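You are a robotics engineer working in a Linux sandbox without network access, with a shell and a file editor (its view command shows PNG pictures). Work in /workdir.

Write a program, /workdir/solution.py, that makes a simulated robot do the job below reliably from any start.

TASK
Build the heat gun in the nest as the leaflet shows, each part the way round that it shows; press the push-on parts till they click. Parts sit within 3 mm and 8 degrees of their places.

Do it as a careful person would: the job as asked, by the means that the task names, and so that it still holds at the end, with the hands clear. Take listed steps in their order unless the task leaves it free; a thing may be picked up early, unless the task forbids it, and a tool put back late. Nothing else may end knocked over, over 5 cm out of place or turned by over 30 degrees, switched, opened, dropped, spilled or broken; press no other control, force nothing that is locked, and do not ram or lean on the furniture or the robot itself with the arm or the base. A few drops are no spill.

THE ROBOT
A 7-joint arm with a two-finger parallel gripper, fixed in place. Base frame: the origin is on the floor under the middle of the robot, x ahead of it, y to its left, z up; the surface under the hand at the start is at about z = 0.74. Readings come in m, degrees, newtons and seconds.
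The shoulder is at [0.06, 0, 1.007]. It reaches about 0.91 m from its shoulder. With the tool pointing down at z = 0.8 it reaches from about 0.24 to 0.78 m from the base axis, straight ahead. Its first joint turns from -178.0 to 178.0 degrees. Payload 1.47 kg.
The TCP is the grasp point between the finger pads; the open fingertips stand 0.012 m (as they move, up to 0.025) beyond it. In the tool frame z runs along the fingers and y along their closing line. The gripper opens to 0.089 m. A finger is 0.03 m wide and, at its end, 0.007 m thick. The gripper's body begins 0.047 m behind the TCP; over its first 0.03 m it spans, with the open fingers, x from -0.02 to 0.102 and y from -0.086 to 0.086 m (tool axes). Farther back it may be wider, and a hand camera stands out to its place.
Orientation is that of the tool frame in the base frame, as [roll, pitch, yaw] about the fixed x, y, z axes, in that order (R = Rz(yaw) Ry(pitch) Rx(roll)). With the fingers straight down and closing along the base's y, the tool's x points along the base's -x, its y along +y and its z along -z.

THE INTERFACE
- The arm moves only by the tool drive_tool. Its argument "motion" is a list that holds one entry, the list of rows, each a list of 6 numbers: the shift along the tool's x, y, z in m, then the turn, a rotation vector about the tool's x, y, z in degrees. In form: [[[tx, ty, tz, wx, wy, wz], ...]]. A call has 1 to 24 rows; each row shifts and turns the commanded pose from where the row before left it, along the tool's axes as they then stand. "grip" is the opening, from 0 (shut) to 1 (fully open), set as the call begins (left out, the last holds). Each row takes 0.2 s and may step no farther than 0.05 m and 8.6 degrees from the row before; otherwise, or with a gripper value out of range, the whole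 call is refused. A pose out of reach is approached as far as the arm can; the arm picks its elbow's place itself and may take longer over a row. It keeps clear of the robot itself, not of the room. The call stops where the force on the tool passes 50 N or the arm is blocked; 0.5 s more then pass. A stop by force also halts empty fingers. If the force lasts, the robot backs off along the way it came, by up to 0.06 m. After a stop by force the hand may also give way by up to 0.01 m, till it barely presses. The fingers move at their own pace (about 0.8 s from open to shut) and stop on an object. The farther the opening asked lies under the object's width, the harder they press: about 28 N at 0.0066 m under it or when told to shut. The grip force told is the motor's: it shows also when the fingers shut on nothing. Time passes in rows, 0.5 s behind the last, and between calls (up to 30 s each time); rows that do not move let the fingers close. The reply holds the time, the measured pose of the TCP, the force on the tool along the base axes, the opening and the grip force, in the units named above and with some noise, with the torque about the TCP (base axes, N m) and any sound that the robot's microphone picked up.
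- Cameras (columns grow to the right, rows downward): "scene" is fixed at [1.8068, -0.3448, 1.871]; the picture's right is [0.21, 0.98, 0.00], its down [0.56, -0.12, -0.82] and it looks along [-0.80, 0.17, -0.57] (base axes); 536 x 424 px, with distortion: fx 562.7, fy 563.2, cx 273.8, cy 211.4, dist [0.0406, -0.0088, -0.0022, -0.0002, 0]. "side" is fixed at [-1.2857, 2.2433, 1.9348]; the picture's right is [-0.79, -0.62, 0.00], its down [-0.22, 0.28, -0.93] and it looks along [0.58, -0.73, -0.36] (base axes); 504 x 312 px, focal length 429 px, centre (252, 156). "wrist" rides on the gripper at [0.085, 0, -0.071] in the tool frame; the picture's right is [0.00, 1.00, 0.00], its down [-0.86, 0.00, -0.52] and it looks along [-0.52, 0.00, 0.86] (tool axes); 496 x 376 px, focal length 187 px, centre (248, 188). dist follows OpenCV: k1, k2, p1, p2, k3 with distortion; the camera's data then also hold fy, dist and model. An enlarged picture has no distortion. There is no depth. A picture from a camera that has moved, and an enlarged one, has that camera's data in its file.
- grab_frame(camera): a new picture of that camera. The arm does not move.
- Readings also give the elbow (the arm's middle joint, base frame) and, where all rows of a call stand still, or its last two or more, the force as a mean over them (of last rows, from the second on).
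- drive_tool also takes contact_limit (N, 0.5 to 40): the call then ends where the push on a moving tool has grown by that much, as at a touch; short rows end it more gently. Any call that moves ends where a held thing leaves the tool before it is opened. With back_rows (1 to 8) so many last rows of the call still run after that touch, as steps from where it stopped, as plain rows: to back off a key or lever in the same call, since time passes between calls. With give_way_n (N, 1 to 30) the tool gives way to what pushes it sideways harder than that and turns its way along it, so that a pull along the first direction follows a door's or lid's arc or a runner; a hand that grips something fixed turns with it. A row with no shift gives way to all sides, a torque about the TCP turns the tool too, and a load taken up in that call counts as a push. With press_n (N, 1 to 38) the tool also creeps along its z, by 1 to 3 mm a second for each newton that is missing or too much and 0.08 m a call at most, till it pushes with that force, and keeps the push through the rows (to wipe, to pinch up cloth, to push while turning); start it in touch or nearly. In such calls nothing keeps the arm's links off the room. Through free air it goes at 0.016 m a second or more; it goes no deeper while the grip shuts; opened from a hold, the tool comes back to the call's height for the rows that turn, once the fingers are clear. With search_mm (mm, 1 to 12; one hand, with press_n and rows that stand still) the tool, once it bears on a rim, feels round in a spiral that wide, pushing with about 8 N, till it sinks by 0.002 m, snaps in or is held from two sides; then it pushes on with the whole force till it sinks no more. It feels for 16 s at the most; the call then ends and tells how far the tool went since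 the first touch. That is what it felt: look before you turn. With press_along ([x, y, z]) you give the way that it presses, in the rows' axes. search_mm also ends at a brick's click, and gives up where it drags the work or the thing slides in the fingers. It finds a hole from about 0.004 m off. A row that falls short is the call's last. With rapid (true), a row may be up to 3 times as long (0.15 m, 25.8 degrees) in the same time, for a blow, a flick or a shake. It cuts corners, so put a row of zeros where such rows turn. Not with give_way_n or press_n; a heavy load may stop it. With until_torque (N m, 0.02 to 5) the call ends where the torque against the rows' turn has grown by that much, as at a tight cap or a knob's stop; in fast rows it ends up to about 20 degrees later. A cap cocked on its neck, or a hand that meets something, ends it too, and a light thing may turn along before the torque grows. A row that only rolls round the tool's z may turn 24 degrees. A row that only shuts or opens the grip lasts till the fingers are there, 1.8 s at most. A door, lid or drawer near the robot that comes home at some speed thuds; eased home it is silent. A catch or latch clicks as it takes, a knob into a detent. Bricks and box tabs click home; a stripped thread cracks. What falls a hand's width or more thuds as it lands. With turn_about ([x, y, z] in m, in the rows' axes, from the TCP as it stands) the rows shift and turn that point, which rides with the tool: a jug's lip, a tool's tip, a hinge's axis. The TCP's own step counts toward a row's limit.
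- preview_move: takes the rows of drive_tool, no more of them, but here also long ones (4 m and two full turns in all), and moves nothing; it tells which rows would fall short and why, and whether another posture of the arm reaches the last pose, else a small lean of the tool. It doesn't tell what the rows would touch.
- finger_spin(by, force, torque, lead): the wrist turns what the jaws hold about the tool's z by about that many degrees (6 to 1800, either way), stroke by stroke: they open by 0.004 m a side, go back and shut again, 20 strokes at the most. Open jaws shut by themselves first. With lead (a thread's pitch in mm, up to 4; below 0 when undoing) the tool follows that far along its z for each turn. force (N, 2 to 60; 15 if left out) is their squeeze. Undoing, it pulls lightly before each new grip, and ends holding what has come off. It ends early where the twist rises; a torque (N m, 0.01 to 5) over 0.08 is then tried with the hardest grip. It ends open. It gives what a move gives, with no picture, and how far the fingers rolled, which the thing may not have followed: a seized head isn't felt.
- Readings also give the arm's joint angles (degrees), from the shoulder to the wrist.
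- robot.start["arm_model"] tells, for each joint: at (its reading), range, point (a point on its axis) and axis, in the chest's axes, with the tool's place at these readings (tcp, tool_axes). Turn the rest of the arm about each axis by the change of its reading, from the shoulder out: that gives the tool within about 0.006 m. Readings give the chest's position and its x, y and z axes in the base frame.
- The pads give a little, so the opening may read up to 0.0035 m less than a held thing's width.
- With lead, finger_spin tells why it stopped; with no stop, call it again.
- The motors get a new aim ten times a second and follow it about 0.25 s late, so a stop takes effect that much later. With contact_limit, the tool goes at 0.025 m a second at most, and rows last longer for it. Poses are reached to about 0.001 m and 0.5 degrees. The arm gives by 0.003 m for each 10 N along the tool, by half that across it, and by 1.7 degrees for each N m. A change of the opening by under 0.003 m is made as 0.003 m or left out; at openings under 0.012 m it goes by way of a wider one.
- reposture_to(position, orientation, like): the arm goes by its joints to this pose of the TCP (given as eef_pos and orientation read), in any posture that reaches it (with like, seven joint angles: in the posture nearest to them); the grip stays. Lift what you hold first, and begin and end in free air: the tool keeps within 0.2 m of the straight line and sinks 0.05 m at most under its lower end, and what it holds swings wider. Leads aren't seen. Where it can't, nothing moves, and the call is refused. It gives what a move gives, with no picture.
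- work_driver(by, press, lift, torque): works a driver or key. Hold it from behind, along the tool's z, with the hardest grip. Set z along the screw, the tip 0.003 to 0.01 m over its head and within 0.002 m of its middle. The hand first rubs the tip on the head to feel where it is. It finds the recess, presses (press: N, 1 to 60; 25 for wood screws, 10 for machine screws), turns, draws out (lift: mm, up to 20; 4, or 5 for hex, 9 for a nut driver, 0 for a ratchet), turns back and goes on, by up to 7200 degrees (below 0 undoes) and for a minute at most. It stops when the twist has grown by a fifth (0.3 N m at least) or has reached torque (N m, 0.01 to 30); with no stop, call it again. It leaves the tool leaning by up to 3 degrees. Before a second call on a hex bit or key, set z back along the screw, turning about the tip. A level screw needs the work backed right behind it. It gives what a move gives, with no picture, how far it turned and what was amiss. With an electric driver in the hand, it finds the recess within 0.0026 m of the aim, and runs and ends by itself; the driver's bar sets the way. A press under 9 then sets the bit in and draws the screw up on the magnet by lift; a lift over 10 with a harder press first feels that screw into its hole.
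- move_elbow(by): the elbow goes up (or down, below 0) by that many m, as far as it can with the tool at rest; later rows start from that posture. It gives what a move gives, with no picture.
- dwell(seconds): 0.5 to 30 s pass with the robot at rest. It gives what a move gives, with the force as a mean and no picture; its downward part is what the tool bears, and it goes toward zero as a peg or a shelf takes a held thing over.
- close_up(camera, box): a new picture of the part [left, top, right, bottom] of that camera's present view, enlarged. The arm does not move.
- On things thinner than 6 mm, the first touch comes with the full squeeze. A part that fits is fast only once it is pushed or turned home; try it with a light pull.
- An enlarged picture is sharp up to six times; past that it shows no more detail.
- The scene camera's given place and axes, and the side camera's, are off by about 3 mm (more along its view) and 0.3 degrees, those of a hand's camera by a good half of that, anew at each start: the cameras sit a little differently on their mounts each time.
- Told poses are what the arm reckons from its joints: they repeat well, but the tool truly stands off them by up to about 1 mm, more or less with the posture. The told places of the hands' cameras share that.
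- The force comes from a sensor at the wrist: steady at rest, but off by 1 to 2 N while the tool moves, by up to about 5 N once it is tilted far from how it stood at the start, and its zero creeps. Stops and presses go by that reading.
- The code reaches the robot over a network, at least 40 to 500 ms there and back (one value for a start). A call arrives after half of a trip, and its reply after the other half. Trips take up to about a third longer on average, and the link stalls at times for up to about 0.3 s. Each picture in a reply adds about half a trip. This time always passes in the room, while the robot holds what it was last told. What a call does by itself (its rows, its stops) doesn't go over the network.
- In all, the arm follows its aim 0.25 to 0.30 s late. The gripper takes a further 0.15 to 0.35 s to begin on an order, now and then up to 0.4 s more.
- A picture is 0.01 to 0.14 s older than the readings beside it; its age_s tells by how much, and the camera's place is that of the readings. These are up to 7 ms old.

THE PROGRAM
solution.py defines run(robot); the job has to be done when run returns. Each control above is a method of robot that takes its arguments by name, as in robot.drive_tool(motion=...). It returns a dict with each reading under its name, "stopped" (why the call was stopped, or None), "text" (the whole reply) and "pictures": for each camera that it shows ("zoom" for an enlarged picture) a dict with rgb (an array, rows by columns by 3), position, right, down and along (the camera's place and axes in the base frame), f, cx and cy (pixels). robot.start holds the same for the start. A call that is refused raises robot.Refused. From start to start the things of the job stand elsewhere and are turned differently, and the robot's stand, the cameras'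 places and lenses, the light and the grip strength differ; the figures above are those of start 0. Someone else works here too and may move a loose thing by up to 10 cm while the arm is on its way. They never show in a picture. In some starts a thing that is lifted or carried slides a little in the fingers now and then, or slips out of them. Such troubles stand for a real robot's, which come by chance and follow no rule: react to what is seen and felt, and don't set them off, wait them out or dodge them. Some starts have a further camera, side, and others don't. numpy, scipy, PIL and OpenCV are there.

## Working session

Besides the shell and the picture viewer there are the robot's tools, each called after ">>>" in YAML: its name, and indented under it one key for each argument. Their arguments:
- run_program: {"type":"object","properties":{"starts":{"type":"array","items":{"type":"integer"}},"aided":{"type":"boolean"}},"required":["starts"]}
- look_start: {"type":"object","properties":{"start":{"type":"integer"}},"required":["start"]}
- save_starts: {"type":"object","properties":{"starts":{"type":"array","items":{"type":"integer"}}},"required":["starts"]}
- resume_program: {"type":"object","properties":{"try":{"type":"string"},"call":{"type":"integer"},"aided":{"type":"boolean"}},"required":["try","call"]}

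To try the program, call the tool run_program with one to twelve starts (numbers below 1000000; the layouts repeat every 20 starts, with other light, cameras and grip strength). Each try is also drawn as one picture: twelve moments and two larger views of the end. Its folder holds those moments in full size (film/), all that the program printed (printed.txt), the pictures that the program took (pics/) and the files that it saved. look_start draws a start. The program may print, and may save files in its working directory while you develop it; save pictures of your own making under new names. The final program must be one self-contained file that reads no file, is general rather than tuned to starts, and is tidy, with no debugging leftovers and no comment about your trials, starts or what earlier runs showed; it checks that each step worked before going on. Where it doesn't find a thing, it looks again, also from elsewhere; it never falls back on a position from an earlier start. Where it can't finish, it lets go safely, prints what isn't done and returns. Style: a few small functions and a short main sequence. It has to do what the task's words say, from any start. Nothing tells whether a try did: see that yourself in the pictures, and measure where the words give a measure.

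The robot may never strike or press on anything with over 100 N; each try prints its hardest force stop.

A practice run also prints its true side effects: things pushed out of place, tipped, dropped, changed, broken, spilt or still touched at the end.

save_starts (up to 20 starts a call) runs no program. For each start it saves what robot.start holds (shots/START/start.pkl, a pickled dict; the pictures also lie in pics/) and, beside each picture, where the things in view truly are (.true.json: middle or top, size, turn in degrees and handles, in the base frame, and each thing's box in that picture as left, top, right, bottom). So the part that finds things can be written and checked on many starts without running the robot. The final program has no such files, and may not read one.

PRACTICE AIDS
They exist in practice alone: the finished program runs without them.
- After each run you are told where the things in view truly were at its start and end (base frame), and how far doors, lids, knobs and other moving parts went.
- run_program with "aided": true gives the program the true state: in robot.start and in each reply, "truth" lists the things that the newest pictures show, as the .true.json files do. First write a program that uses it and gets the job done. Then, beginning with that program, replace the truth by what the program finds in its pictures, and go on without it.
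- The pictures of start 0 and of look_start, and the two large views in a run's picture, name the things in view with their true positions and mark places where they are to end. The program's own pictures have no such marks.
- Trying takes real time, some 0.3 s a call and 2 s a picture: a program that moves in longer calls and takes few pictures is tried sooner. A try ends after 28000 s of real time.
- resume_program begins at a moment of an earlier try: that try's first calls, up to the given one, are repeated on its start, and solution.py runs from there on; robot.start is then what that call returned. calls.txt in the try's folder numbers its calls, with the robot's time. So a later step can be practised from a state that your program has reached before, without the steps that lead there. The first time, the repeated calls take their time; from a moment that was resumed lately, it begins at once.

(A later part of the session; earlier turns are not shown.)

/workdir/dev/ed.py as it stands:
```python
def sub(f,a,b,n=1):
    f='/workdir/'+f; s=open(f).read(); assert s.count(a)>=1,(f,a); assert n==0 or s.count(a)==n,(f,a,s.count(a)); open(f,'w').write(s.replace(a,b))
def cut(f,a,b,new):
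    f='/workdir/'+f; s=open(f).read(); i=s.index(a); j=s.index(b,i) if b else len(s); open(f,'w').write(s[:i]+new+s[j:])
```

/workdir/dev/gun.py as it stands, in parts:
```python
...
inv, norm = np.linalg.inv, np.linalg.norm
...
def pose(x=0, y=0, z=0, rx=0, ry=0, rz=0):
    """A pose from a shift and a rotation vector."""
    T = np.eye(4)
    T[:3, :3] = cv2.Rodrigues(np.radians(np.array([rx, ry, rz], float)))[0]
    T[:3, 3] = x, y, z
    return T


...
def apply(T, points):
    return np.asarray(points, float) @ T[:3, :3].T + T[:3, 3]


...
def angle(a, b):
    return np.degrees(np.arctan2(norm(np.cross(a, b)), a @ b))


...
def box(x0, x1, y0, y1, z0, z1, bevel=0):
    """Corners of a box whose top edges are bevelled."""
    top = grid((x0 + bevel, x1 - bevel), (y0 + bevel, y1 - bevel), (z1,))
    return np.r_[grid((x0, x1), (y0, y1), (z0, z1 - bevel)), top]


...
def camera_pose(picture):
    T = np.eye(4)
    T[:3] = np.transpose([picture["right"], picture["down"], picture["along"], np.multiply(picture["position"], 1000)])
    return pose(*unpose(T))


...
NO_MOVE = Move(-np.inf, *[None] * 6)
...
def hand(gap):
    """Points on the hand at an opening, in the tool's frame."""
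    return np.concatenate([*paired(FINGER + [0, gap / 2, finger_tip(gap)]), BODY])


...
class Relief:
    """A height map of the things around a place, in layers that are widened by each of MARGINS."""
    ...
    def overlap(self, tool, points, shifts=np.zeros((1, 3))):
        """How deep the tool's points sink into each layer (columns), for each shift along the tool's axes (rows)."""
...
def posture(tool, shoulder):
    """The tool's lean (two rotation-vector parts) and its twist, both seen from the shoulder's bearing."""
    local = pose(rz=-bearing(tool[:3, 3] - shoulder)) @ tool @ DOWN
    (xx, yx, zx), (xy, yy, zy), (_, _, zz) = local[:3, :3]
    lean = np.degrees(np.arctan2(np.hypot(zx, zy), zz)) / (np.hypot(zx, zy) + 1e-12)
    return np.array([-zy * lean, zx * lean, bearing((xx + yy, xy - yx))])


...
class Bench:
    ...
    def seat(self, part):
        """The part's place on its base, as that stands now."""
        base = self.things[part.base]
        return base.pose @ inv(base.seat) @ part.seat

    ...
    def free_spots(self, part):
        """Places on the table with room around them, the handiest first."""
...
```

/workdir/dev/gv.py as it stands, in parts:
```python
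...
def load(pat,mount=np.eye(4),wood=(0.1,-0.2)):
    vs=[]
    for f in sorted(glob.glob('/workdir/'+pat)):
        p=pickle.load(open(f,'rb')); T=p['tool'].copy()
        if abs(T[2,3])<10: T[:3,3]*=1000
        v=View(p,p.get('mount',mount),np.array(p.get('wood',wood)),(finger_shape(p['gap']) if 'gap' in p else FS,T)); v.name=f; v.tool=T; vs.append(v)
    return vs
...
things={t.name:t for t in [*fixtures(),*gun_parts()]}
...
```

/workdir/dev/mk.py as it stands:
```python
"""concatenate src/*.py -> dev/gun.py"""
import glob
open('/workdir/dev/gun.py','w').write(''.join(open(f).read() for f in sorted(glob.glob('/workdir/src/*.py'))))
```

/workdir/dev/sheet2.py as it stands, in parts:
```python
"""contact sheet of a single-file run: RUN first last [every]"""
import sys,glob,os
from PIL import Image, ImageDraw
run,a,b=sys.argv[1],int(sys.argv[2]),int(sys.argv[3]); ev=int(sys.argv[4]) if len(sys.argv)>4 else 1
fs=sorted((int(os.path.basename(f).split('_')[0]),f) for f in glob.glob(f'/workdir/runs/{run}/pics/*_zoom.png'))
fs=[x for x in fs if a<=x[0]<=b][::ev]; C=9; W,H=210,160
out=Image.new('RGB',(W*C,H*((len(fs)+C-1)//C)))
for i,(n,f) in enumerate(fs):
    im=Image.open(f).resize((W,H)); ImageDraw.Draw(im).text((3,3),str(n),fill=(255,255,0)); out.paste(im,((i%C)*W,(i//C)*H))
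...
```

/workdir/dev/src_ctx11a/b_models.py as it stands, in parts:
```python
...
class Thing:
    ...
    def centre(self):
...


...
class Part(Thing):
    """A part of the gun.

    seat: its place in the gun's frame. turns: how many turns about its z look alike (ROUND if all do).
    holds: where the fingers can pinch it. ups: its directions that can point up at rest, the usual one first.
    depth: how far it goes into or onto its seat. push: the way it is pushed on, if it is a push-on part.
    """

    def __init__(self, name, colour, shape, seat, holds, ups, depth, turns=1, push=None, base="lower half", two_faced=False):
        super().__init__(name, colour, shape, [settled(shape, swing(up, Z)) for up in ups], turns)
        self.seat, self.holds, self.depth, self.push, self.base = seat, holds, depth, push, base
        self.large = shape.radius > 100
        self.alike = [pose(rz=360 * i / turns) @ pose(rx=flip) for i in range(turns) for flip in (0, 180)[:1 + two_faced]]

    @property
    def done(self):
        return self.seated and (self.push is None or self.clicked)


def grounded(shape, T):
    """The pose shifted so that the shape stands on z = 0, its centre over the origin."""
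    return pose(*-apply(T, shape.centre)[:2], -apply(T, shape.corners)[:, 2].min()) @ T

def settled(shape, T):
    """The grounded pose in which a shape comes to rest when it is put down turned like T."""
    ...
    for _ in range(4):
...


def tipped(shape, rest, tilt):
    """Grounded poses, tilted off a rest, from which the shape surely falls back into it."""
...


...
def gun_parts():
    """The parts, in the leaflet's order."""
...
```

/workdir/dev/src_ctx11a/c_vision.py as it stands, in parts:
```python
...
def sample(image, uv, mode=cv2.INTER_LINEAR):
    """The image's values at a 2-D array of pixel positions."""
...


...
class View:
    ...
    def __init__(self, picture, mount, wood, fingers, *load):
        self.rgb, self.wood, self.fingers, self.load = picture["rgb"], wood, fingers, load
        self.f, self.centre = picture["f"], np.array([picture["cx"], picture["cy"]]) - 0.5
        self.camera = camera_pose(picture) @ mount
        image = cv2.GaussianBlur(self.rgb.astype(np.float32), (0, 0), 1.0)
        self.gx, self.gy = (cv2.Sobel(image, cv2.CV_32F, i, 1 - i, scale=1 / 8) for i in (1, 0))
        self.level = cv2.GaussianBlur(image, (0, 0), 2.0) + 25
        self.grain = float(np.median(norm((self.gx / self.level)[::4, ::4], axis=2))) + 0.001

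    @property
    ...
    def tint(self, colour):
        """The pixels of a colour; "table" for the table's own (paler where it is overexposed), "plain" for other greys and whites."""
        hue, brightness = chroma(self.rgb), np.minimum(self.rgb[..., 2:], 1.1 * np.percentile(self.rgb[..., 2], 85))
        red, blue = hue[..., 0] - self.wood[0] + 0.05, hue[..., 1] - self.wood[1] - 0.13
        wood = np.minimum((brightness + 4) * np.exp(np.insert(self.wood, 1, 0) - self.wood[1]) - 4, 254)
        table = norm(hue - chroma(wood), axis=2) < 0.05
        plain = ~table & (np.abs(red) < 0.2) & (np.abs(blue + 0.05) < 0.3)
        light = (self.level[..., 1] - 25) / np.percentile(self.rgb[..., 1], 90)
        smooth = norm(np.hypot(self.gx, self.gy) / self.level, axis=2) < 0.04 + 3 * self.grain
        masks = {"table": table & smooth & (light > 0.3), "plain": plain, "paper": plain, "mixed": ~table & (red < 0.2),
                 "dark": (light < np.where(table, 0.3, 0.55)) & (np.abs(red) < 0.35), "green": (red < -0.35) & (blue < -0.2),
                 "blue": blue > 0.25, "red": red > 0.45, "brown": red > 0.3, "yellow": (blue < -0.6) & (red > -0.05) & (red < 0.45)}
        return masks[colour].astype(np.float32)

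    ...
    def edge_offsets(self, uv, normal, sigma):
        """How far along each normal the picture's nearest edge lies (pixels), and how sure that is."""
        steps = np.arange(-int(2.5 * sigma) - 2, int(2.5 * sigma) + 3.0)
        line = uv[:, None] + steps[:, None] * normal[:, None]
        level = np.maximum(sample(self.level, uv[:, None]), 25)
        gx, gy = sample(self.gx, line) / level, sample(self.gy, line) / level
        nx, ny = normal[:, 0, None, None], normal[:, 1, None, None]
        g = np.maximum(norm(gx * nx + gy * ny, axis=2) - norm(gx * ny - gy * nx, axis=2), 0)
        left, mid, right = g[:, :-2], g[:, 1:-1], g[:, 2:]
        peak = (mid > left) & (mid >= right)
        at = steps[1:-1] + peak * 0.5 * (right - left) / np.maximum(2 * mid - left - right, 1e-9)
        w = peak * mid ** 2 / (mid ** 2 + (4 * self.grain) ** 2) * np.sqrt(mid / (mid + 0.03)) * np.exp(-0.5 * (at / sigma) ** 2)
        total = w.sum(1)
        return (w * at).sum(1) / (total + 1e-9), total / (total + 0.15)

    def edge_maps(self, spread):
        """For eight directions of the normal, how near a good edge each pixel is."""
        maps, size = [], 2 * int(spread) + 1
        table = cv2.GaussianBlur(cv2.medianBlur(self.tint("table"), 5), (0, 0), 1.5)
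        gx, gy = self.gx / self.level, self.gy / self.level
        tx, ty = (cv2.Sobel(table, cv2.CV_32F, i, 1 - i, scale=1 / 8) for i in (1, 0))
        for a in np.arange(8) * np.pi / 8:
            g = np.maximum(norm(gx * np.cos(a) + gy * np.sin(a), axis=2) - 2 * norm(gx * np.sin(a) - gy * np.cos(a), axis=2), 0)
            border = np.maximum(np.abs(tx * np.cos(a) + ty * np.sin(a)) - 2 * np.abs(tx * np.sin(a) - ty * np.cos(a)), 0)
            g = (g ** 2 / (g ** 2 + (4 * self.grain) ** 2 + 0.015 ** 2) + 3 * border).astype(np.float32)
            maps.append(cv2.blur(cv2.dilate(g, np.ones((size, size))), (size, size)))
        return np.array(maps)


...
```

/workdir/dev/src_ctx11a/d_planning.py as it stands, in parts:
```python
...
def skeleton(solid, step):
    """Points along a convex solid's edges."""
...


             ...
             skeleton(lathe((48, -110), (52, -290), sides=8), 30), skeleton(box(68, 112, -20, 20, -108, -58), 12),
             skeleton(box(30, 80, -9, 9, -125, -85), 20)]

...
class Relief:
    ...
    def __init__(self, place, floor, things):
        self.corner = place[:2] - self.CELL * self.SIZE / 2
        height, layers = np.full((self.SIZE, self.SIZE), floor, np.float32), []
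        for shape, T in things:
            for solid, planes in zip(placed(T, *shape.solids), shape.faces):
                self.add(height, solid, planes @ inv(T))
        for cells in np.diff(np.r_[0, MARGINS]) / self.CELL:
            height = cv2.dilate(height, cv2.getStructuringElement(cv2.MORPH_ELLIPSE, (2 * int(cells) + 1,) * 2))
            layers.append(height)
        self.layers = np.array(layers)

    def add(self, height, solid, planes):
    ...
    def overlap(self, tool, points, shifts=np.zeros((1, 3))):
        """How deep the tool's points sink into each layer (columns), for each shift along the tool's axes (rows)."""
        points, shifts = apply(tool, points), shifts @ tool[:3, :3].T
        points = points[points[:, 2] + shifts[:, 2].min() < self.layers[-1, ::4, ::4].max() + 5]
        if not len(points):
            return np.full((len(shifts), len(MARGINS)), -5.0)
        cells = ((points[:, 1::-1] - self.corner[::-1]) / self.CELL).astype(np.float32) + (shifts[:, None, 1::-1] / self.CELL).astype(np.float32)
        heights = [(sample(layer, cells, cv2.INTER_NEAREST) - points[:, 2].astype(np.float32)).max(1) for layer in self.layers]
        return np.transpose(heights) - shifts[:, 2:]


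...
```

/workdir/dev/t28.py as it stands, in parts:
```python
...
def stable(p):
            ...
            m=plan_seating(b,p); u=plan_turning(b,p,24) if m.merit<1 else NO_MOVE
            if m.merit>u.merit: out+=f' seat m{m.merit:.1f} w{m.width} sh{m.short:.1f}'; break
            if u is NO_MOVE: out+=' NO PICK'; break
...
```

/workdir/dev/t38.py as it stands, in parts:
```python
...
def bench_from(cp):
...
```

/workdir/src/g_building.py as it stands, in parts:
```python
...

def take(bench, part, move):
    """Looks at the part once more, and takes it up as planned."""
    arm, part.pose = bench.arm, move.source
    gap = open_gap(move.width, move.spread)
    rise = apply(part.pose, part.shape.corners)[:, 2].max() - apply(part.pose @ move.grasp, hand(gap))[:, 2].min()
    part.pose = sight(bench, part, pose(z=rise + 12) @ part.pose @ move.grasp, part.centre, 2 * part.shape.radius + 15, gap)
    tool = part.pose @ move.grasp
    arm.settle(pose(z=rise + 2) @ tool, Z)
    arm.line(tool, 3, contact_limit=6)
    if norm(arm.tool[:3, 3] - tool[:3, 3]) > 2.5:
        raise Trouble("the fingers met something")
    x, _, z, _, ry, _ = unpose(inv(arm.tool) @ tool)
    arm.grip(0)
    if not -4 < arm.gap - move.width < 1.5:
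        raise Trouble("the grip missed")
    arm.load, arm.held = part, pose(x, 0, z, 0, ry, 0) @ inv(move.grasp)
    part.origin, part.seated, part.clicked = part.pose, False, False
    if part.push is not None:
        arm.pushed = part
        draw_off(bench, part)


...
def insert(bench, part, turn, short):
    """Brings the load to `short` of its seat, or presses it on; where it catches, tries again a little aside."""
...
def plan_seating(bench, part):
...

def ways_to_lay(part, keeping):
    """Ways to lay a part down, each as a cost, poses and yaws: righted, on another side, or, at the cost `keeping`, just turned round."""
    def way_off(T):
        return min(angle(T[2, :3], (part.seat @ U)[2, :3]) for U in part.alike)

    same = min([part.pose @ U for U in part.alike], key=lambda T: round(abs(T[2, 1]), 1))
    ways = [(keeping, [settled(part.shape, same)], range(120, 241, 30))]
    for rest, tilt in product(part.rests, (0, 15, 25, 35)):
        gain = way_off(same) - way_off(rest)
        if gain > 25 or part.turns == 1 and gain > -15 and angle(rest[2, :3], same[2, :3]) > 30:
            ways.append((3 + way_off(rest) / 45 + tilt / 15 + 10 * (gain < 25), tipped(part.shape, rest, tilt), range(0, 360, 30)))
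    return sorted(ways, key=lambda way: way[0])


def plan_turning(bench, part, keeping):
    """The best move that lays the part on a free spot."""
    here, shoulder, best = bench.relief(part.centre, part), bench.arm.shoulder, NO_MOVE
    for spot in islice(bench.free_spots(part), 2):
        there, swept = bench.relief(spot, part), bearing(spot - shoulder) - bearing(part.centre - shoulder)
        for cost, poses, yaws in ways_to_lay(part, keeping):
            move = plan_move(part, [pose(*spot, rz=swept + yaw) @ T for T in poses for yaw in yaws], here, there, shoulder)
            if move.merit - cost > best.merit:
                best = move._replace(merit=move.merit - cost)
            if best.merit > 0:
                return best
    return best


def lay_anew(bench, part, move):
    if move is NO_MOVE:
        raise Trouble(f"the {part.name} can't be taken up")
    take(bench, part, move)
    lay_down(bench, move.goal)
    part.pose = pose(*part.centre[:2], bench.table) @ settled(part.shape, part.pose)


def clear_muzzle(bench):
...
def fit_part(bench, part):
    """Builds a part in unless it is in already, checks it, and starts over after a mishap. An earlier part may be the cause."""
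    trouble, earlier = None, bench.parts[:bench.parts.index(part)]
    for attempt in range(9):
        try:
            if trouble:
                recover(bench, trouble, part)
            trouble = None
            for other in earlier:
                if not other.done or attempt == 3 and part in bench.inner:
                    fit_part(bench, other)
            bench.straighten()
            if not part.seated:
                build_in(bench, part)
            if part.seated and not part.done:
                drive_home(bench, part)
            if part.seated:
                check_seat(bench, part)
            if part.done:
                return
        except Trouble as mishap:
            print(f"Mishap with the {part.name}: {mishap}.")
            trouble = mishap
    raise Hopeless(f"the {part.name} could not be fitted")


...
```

View /workdir/v/a.png

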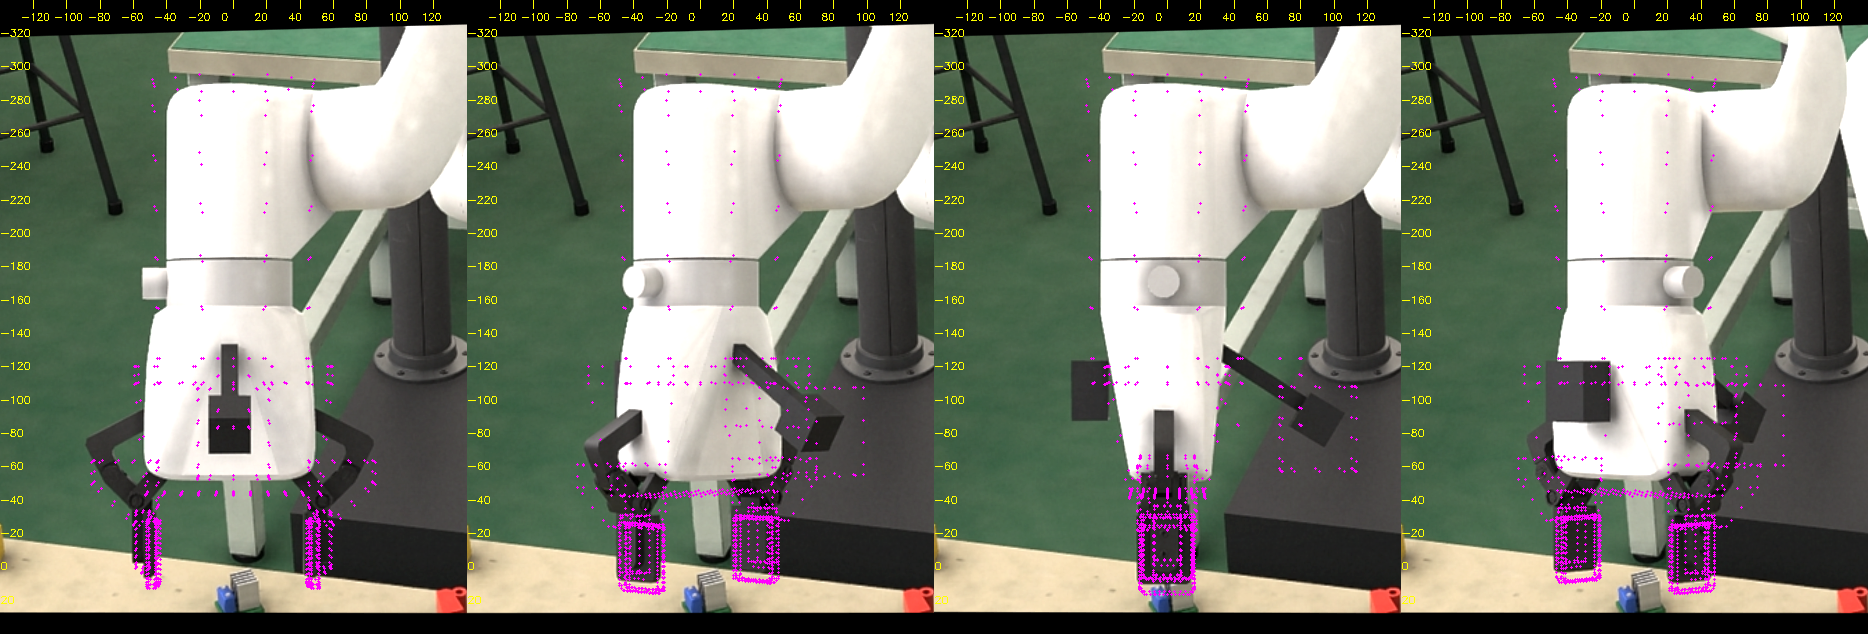

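```bash
cd /workdir && python - <<'E'
import sys; sys.path.insert(0,'dev')
from ed import *
C='src/c_vision.py'; D='src/d_planning.py'; G='src/g_building.py'; B='src/b_models.py'
sub(C,'''        image = cv2.GaussianBlur(self.rgb.astype(np.float32), (0, 0), 1.0)
        self.gx, self.gy = (cv2.Sobel(image, cv2.CV_32F, i, 1 - i, scale=1 / 8) for i in (1, 0))
        self.level = cv2.GaussianBlur(image, (0, 0), 2.0) + 25
        self.grain = float(np.median(norm((self.gx / self.level)[::4, ::4], axis=2))) + 0.001
''','''        gx, _, level = self.shading()
        self.grain = float(np.median(norm((gx / level)[::4, ::4], axis=2))) + 0.001

    @lru_cache(maxsize=8)
    def shading(self):
        """The picture's slopes to the right and downward, and its local brightness. These are large, so few are kept."""
        image = cv2.GaussianBlur(self.rgb.astype(np.float32), (0, 0), 1.0)
        gx, gy = (cv2.Sobel(image, cv2.CV_32F, i, 1 - i, scale=1 / 8) for i in (1, 0))
        return gx, gy, cv2.GaussianBlur(image, (0, 0), 2.0) + 25
''')
sub(C,'''        light = (self.level[..., 1] - 25) / np.percentile(self.rgb[..., 1], 90)
        smooth = norm(np.hypot(self.gx, self.gy) / self.level, axis=2) < 0.04 + 3 * self.grain
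''','''        gx, gy, level = self.shading()
        light = (level[..., 1] - 25) / np.percentile(self.rgb[..., 1], 90)
        smooth = norm(np.hypot(gx, gy) / level, axis=2) < 0.04 + 3 * self.grain
''')
sub(C,'''        level = np.maximum(sample(self.level, uv[:, None]), 25)
        gx, gy = sample(self.gx, line) / level, sample(self.gy, line) / level
''','''        *slopes, level = self.shading()
        level = np.maximum(sample(level, uv[:, None]), 25)
        gx, gy = (sample(slope, line) / level for slope in slopes)
''')
sub(C,'''        gx, gy = self.gx / self.level, self.gy / self.level
''','''        *slopes, level = self.shading()
        gx, gy = (slope / level for slope in slopes)
''')
sub(D,"        height, layers = np.full((self.SIZE, self.SIZE), floor, np.float32), []","        height, self.layers = np.full((self.SIZE, self.SIZE), floor, np.float32), []")
sub(D,'''            layers.append(height)
        self.layers = np.array(layers)
''','''            self.layers.append(height)
''')
sub(D,"self.layers[-1, ::4, ::4].max()","self.layers[-1][::4, ::4].max()")
sub(D,'''             skeleton(box(30, 80, -9, 9, -125, -85), 20)]''','''             skeleton(box(30, 80, -9, 9, -125, -85), 20), skeleton(box(-57, -30, -17, 17, -121, -79), 10),
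             skeleton(box(-10, 10, -56, 56, -178, -155), 20)]''')
# memory of turns
sub(B,'''    depth: how far it goes into or onto its seat. push: the way it is pushed on, if it is a push-on part.
''','''    depth: how far it goes into or onto its seat. push: the way it is pushed on, if it is a push-on part.
    laid: its poses before and after each time that it was laid down anew.
''')
sub(B,"        self.large = shape.radius > 100\n","        self.large, self.laid = shape.radius > 100, []\n")
sub(B,'''        return self.seated and (self.push is None or self.clicked)
''','''        return self.seated and (self.push is None or self.clicked)

    def tilt(self, T, U):
        """The angle between the sides that are up in two poses."""
        return min(angle(T[2, :3], (U @ A)[2, :3]) for A in self.alike)
''')
cut(G,"def ways_to_lay(","def plan_turning(",'''def ways_to_lay(part, keeping):
    """Ways to lay a part down, each as a cost, poses and yaws: righted, on another side, or, at the cost `keeping`, just turned round."""
    def repeats(rest):
        return sum(max(part.tilt(before, part.pose), part.tilt(after, rest)) < 20 for before, after in part.laid)

    same = min([part.pose @ U for U in part.alike], key=lambda T: round(abs(T[2, 1]), 1))
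    ways = [(keeping + 10 * repeats(same), [settled(part.shape, same)], range(120, 241, 30))]
    for rest, tilt in product(part.rests, (0, 15, 25, 35)):
        way_off = part.tilt(rest, part.seat)
        gain = part.tilt(same, part.seat) - way_off
        if gain > 25 or part.turns == 1 and gain > -15 and part.tilt(rest, same) > 30:
            cost = 3 + way_off / 45 + tilt / 15 + 10 * (gain < 25) + 10 * repeats(rest)
            ways.append((cost, tipped(part.shape, rest, tilt), range(0, 360, 30)))
    return sorted(ways, key=lambda way: way[0])


''')
sub(G,'''    part.pose = pose(*part.centre[:2], bench.table) @ settled(part.shape, part.pose)
''','''    part.pose = pose(*part.centre[:2], bench.table) @ settled(part.shape, part.pose)
    part.laid.append((part.origin, part.pose))
''')
sub(G,"for attempt in range(9):","for attempt in range(14):")
E
grep -n "self.gx\|self.level\|view.gx\|view.level" src/*.py; cd dev && python t40.py
```

```text
python         now 12 anon 4 peak 12 MB  cpu 0s
imports        now 93 anon 42 peak 93 MB  cpu 1s
bench          now 103 anon 53 peak 104 MB  cpu 2s
28 views       now 186 anon 134 peak 186 MB  cpu 2s
table          now 200 anon 146 peak 209 MB  cpu 3s
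leaflet [559.02 500.88 741.04  -0.    -0.    40.28]
nest [326.59 466.75 794.03  -0.    -0.   -44.64]
lower half [441.92 262.93 769.03  -0.     0.   -51.69]
upper half [113.28 656.02 740.03  -0.    -0.    69.65]
large          now 198 anon 142 peak 218 MB  cpu 42s
[328.64 469.57 794.03  -0.12   0.02 -44.83] [-0.18 -1.69 -0.57  0.19  0.07  0.1 ]
calibrated     now 200 anon 144 peak 218 MB  cpu 44s
[0, 0, 0, 0, 0, 0, 0, 0, 0, 0, 0]
identified     now 211 anon 155 peak 218 MB  cpu 47s
plan lower half now 207 anon 151 peak 282 MB  cpu 49s
plan fan wheel now 207 anon 151 peak 282 MB  cpu 52s
tumbled        now 204 anon 149 peak 282 MB  cpu 61s
fingers        now 206 anon 150 peak 282 MB  cpu 66s
```

```bash
cd /workdir && python - <<'E'
import sys; sys.path.insert(0,'dev')
from ed import *
sub('src/g_building.py','''    take(bench, part, move)
    turn = inv(bench.seat(part)) @ move.goal
''','''    take(bench, part, move)
    turn, part.laid = inv(bench.seat(part)) @ move.goal, []
''')
sub('src/b_models.py',"    laid: its poses before and after each time that it was laid down anew.","    laid: its poses before and after each time that it was laid down in search of a better grasp.")
E
cat > dev/t41.py <<'E'
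"""plan merits with and without the box on the hand's back"""
from t38 import *
new=gun.BODY; old=new[~((new[:,0]<-29)&(np.abs(new[:,1])<18)&(new[:,2]>-122)&(new[:,2]<-78))]
names=[p.name for p in gun_parts()]
for run in sys.argv[1:]:
    out=run+': '
    for prev,name in zip(['survey']+names,names):
        try: b=bench_from(f'{run}/cp_{prev.replace(" ","_")}.pkl')
        except Exception: continue
        p=b.things[name]; r=[]
        for body in old,new:
            gun.BODY=body; m=plan_seating(b,p); u=plan_turning(b,p,10) if m.merit<1 else NO_MOVE; r.append((round(m.merit,1),round(u.merit,1)))
        if r[0]!=r[1]: out+=f'{name} {r[0][0]}/{r[0][1]} -> {r[1][0]}/{r[1][1]}; '
    print(out,flush=True)
E
cd dev; python -c "import mk"; (OMP_NUM_THREADS=1 python t41.py 046_start63 046_start67 046_start80 046_start82 > /tmp/a.txt 2>&1 &) ; OMP_NUM_THREADS=1 timeout 560 python t41.py 046_start83 046_start84 046_start85 046_start86; sleep 15; cat /tmp/a.txt
```

```text
046_start83: 
046_start84: 
046_start85: 
046_start86: 
046_start63: 
046_start67: 
046_start80: 
```

```bash
cd /workdir && cat /tmp/a.txt | tail -1; ls runs/046_start83/cp_* | wc -l; cat > dev/t42.py <<'E'
"""turning chains from every stable rest in real layouts, with memory"""
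from t38 import *
names=[p.name for p in gun_parts()]; rng=np.random.default_rng(int(sys.argv[1][-2:]))
run=sys.argv[1]
for prev,name in zip(['survey']+names,names):
    if sys.argv[2:] and name not in sys.argv[2:]: continue
    b=bench_from(f'{run}/cp_{prev.replace(" ","_")}.pkl'); p=b.things[name]; p.origin=p.pose; home=p.pose
    for r,n in stable(p):
        if n<14 or p.large and r[2,2]<.9: continue
        p.pose=home; spot=list(islice(b.free_spots(p),3))[int(rng.integers(3))]; p.laid=[]
        out=f'{name} up{r[2,:3].round(1)} {n/4:.0f}%:'
        p.pose=pose(*spot,rz=rng.uniform(0,360))@pose(*-apply(r,p.shape.centre)[:2])@r
        for k in range(8):
            m=plan_seating(b,p); u=plan_turning(b,p,24) if m.merit<1 else NO_MOVE
            if m.merit>u.merit: out+=f' seat m{m.merit:.1f}'; break
            if u is NO_MOVE: out+=' NO PICK'; break
            before=p.pose; p.pose=pose(*apply(u.goal,p.shape.centre)[:2],b.table)@settled(p.shape,u.goal); p.laid.append((before,p.pose))
            out+=f' ->{p.pose[2,:3].round(1)} m{u.merit:.0f}'
        else: out+=' LOOP!!!'
        print(k,out.replace('  ',' '),flush=True)
E
cd dev; (OMP_NUM_THREADS=1 python t42.py 046_start82 > /tmp/a.txt 2>&1 &) ; OMP_NUM_THREADS=1 timeout 570 python t42.py 046_start83 > /tmp/b.txt 2>&1; cut -c1 /tmp/a.txt /tmp/b.txt | sort | uniq -c; grep -hE "^[3-9]|NO PICK|LOOP|Error" /tmp/a.txt /tmp/b.txt; tail -qn1 /tmp/a.txt /tmp/b.txt
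```

```text
046_start80: 
35
      3  
     21 0
     20 1
     10 2
      3 3
      1 4
      1 7
      1 I
      1 T
      1 t
IndexError: list index out of range
4 trigger up[-0. -0. -1.] 17%: ->[0.1 1. 0. ] m0 ->[ 0.9 0.4 -0. ] m-4 ->[0.1 1. 0. ] m-4 ->[-0. -0. 1.] m-4 seat m10.8
3 trigger up[0.1 1. 0. ] 9%: ->[ 0.9 0.4 -0. ] m-4 ->[0.1 1. 0. ] m-5 ->[-0. -0. 1.] m-5 seat m10.9
7 trigger up[-0. -1. 0.] 7%: ->[-1. -0.2 0. ] m-6 ->[-0. -1. 0.] m-6 ->[ 0.9 0.4 -0. ] m-8 ->[0.1 1. 0. ] m-8 ->[0.9 0.4 0. ] m-4 ->[0.9 0.4 0. ] m-10 ->[0.1 1. 0. ] m-14 ->[-0. -0. 1.] m-6 LOOP!!!
3 cutout up[-0. -0. -1.] 7%: ->[ 1. -0. 0.] m4 ->[ 1. -0. 0.] m-10 ->[0. 0. 1.] m6 seat m6.1
3 capacitor up[-0. -0. -1.] 7%: ->[ 1. -0. 0.] m4 ->[ 1. -0. -0.] m-9 ->[0. 0. 1.] m6 seat m4.9
IndexError: list index out of range
1 grip pad up[-1. -0. 0.] 22%: ->[-0. -0. 1.] m3 seat m10.2
```

```bash
cd /workdir && python - <<'E'
import sys; sys.path.insert(0,'dev')
from ed import *
sub('src/g_building.py',"10 * (gain < 25)","13 * (gain < 25)")
sub('dev/t42.py',"spot=list(islice(b.free_spots(p),3))[int(rng.integers(3))]","sp=list(islice(b.free_spots(p),3)) or [np.r_[p.centre[:2],b.table]]; spot=sp[int(rng.integers(len(sp)))]")
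E
cd dev; python -c "import mk"; (for r in 046_start82 046_start84 046_start63; do OMP_NUM_THREADS=1 python t42.py $r trigger inlet board; done > /tmp/a.txt 2>&1 &) ; for r in 046_start83 046_start85 046_start67; do OMP_NUM_THREADS=1 timeout 190 python t42.py $r trigger inlet board; done > /tmp/b.txt 2>&1; cut -c1 /tmp/a.txt /tmp/b.txt | sort | uniq -c; grep -hE "^[3-9]|NO PICK|LOOP|Error" /tmp/a.txt /tmp/b.txt
```

```text
     23 0
     52 1
     24 2
      4 3
      1 4
      1 5
4 trigger up[-0. -0. -1.] 17%: ->[0.1 1. 0. ] m1 ->[ 0.9 0.4 -0. ] m-7 ->[ 0.1 1. -0. ] m-7 ->[-0. -0. 1.] m-5 seat m10.9
5 trigger up[-0. -1. 0.] 7%: ->[-1. -0.2 -0. ] m-9 ->[-0. -1. -0.] m-9 ->[-0. -1. -0.] m-10 ->[0.9 0.4 0. ] m-11 ->[0.1 1. 0. ] m-7 seat m-5.7
3 inlet up[-0. 0. -1.] 8%: ->[-0. 1. 0.] m4 ->[-0. 1. 0.] m-9 ->[0. 0. 1.] m6 seat m14.2
3 trigger up[-0. -0. -1.] 17%: ->[ 0.9 0.4 -0. ] m1 ->[0.9 0.4 0. ] m-10 ->[0.1 1. 0. ] m-7 seat m-5.1
3 board up[ 0. -0. -1.] 6%: ->[-0. -1. -0.1] m4 ->[-0. -1. -0.1] m-11 ->[0. 0. 1.] m5 seat m10.8
3 inlet up[-0. 0. -1.] 8%: ->[0. 1. 0.] m4 ->[ 0. 1. -0.] m-10 ->[0. 0. 1.] m5 seat m14.1
```

```bash
cd /workdir && python dev/sheet2.py 054_start95 850 1075 1 && sed -n 840,960p runs/054_start95/calls.txt | awk '{printf "%s:%.0f%s ",$1,$2,substr($4,1,1)}'
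```

```text
56
840:2369d 841:2370d 842:2371d 843:2373d 844:2374d 845:2375d 846:2376c 847:2377d 848:2378d 849:2380d 850:2381d 851:2382d 852:2384d 853:2385d 854:2386c 855:2387d 856:2388d 857:2389d 858:2391d 859:2392d 860:2394d 861:2395d 862:2395c 863:2396d 864:2397d 865:2399d 866:2400d 867:2401d 868:2403d 869:2404d 870:2404c 871:2406d 872:2407d 873:2408d 874:2410d 875:2411d 876:2413d 877:2414d 878:2414c 879:2420d 880:2426d 881:2432d 882:2437d 883:2437c 884:2441d 885:2443d 886:2444d 887:2450d 888:2451d 889:2451c 890:2457d 891:2457c 892:2462d 893:2462c 894:2466d 895:2466c 896:2471d 897:2471c 898:2502d 899:2503c 900:2507d 901:2507c 902:2512d 903:2512c 904:2516d 905:2516c 906:2549d 907:2550c 908:2552d 909:2552c 910:2554d 911:2557d 912:2559d 913:2566d 914:2571d 915:2577d 916:2582d 917:2584d 918:2584c 919:2587d 920:2588c 921:2588c 922:2592d 923:2592c 924:2597d 925:2600d 926:2602d 927:2604d 928:2605d 929:2606d 930:2609d 931:2610c 932:2612d 933:2612c 934:2621d 935:2621c 936:2624d 937:2624c 938:2626d 939:2627d 940:2629d 941:2630d 942:2636d 943:2642d 944:2644d 945:2644c 946:2644c 947:2648d 948:2648c 949:2648c 950:2650d 951:2652d 952:2653d 953:2653c 954:2655d 955:2656d 956:2658d 957:2660d 958:2662d 959:2663d 960:2665d 
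```

View /workdir/v/a.png

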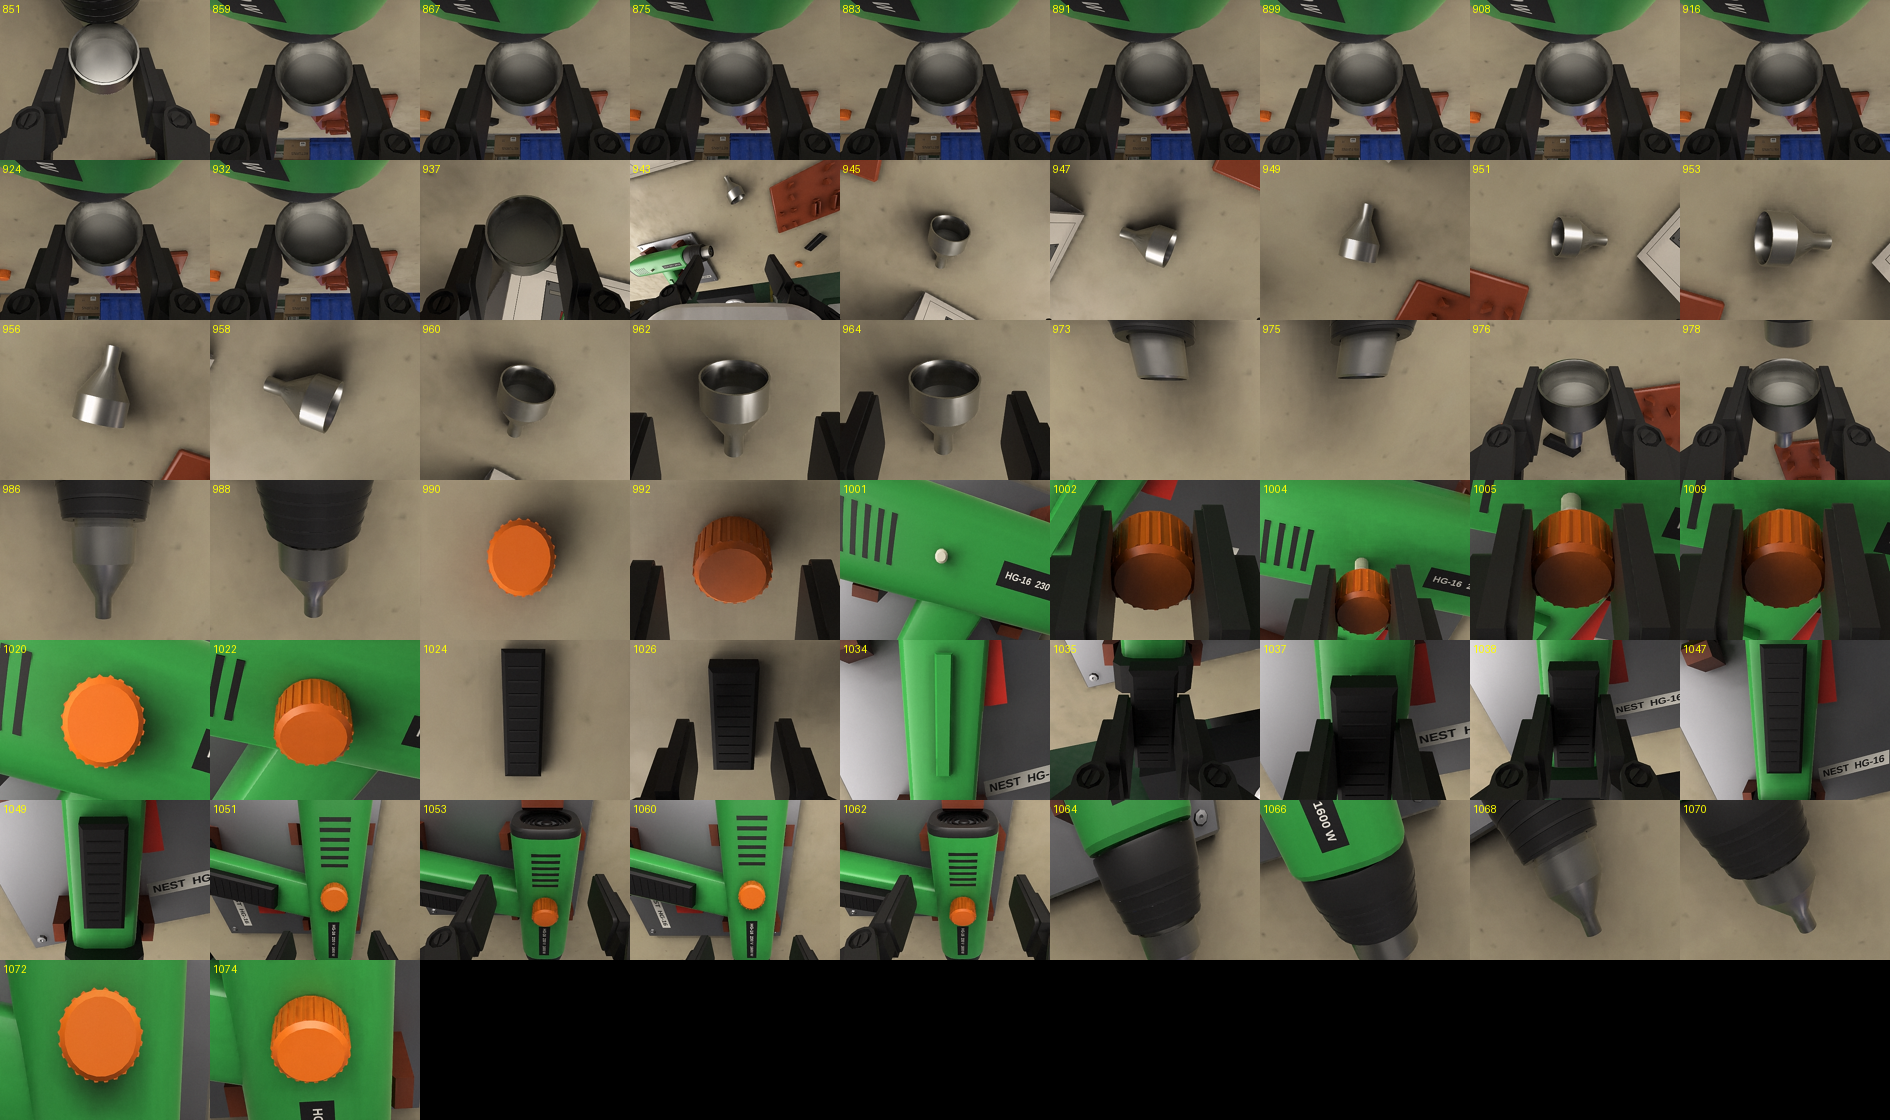

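```bash
cd /workdir/dev && python - <<'E'
from gv import *
import json
G=pose(515.3,194.5,794,rz=-90)
cam=pose(85,0,-71)@np.array([[0,-.857,-.515,0],[1,0,0,0],[0,-.515,.857,0],[0,0,0,1]])
for n in 851,859,867,875,932,978:
    d=json.load(open(f'/workdir/runs/054_start95/pics/{n}_zoom.json')); T=camera_pose(d)@inv(cam); U=inv(G)@T
    R=Relief(T[:3,3],740,[(things['upper half'].shape,G),(things['heat shield'].shape,G@things['heat shield'].seat)])
    print(n,'tcp',U[:3,3],'z',U[:3,2],'x',U[:3,0],'cam',apply(U,[85,0,-71]),'overlap now',R.overlap(T,hand(39.6))[0][[0,2]],'seated',R.overlap(pose(0,22,0)@T,hand(39.6))[0][[0,2]],posture(T,np.array([60,0,1007.])))
E
sed -n 770,850p ../runs/054_start95/calls.txt | awk '{printf "%s:%.1f%s ",$1,$2,substr($4,1,1)}'; python sheet2.py 054_start95 815 868 1
```

```text
851 tcp [256.78   2.34  17.35] z [-0.08  0.   -1.  ] x [-1.   -0.01  0.08] cam [177.4   1.4  94.6] overlap now [-46.53 -46.53] seated [20.7  22.31] [ 4.32  0.49 98.3 ]
859 tcp [245.79   1.75  25.24] z [ 0.43  0.   -0.9 ] x [-0.9  -0.   -0.43] cam [138.4   1.3  52.4] overlap now [0.12 0.12] seated [14.13 18.18] [-25.5   -3.    96.63]
867 tcp [245.25   1.39  26.24] z [ 0.45  0.   -0.89] x [-0.89 -0.   -0.45] cam [137.4   1.1  51.5] overlap now [1.35 1.35] seated [12.77 16.9 ] [-26.51  -3.06  96.47]
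875 tcp [246.01   0.97  26.3 ] z [ 0.45 -0.   -0.89] x [-0.89 -0.01 -0.45] cam [138.1   0.5  51.3] overlap now [1.59 1.59] seated [ 9.66 13.51] [-26.66  -3.01  96.76]
932 tcp [245.68   2.61  25.85] z [ 0.45  0.   -0.89] x [-0.89  0.   -0.45] cam [137.8   2.5  51. ] overlap now [1.87 1.87] seated [14.64 17.68] [-26.57  -3.1   96.38]
978 tcp [252.82   0.14  56.13] z [-0.   -0.01 -1.  ] x [-1.   -0.01  0.  ] cam [168.1  -0.  127.5] overlap now [-86.06 -86.06] seated [-17.9 -16.4] [ 0.18  0.42 97.73]
770:2255.7d 771:2255.9c 772:2258.1d 773:2258.3c 774:2260.2d 775:2261.7d 776:2263.0d 777:2264.4d 778:2267.9d 779:2270.0d 780:2276.2d 781:2281.8d 782:2287.4d 783:2292.9d 784:2294.1d 785:2294.3c 786:2297.9d 787:2298.1c 788:2298.5c 789:2303.3d 790:2303.7c 791:2308.3d 792:2309.7d 793:2311.0d 794:2312.4d 795:2313.7d 796:2315.4d 797:2316.7d 798:2317.0c 799:2319.1d 800:2320.5d 801:2321.8d 802:2323.2d 803:2324.6d 804:2326.1d 805:2327.3d 806:2327.6c 807:2328.7d 808:2330.1d 809:2331.5d 810:2332.8d 811:2334.2d 812:2335.7d 813:2336.9d 814:2337.1c 815:2338.3d 816:2339.6d 817:2341.0d 818:2342.3d 819:2343.7d 820:2345.3d 821:2346.4d 822:2346.7c 823:2347.9d 824:2349.2d 825:2350.6d 826:2351.9d 827:2353.3d 828:2354.9d 829:2355.9d 830:2356.1c 831:2357.3d 832:2358.6d 833:2360.0d 834:2361.3d 835:2362.7d 836:2364.5d 837:2365.6d 838:2365.9c 839:2367.2d 840:2368.6d 841:2370.0d 842:2371.3d 843:2372.7d 844:2374.2d 845:2375.2d 846:2375.5c 847:2376.9d 848:2378.2d 849:2379.6d 850:2381.1d 11
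```

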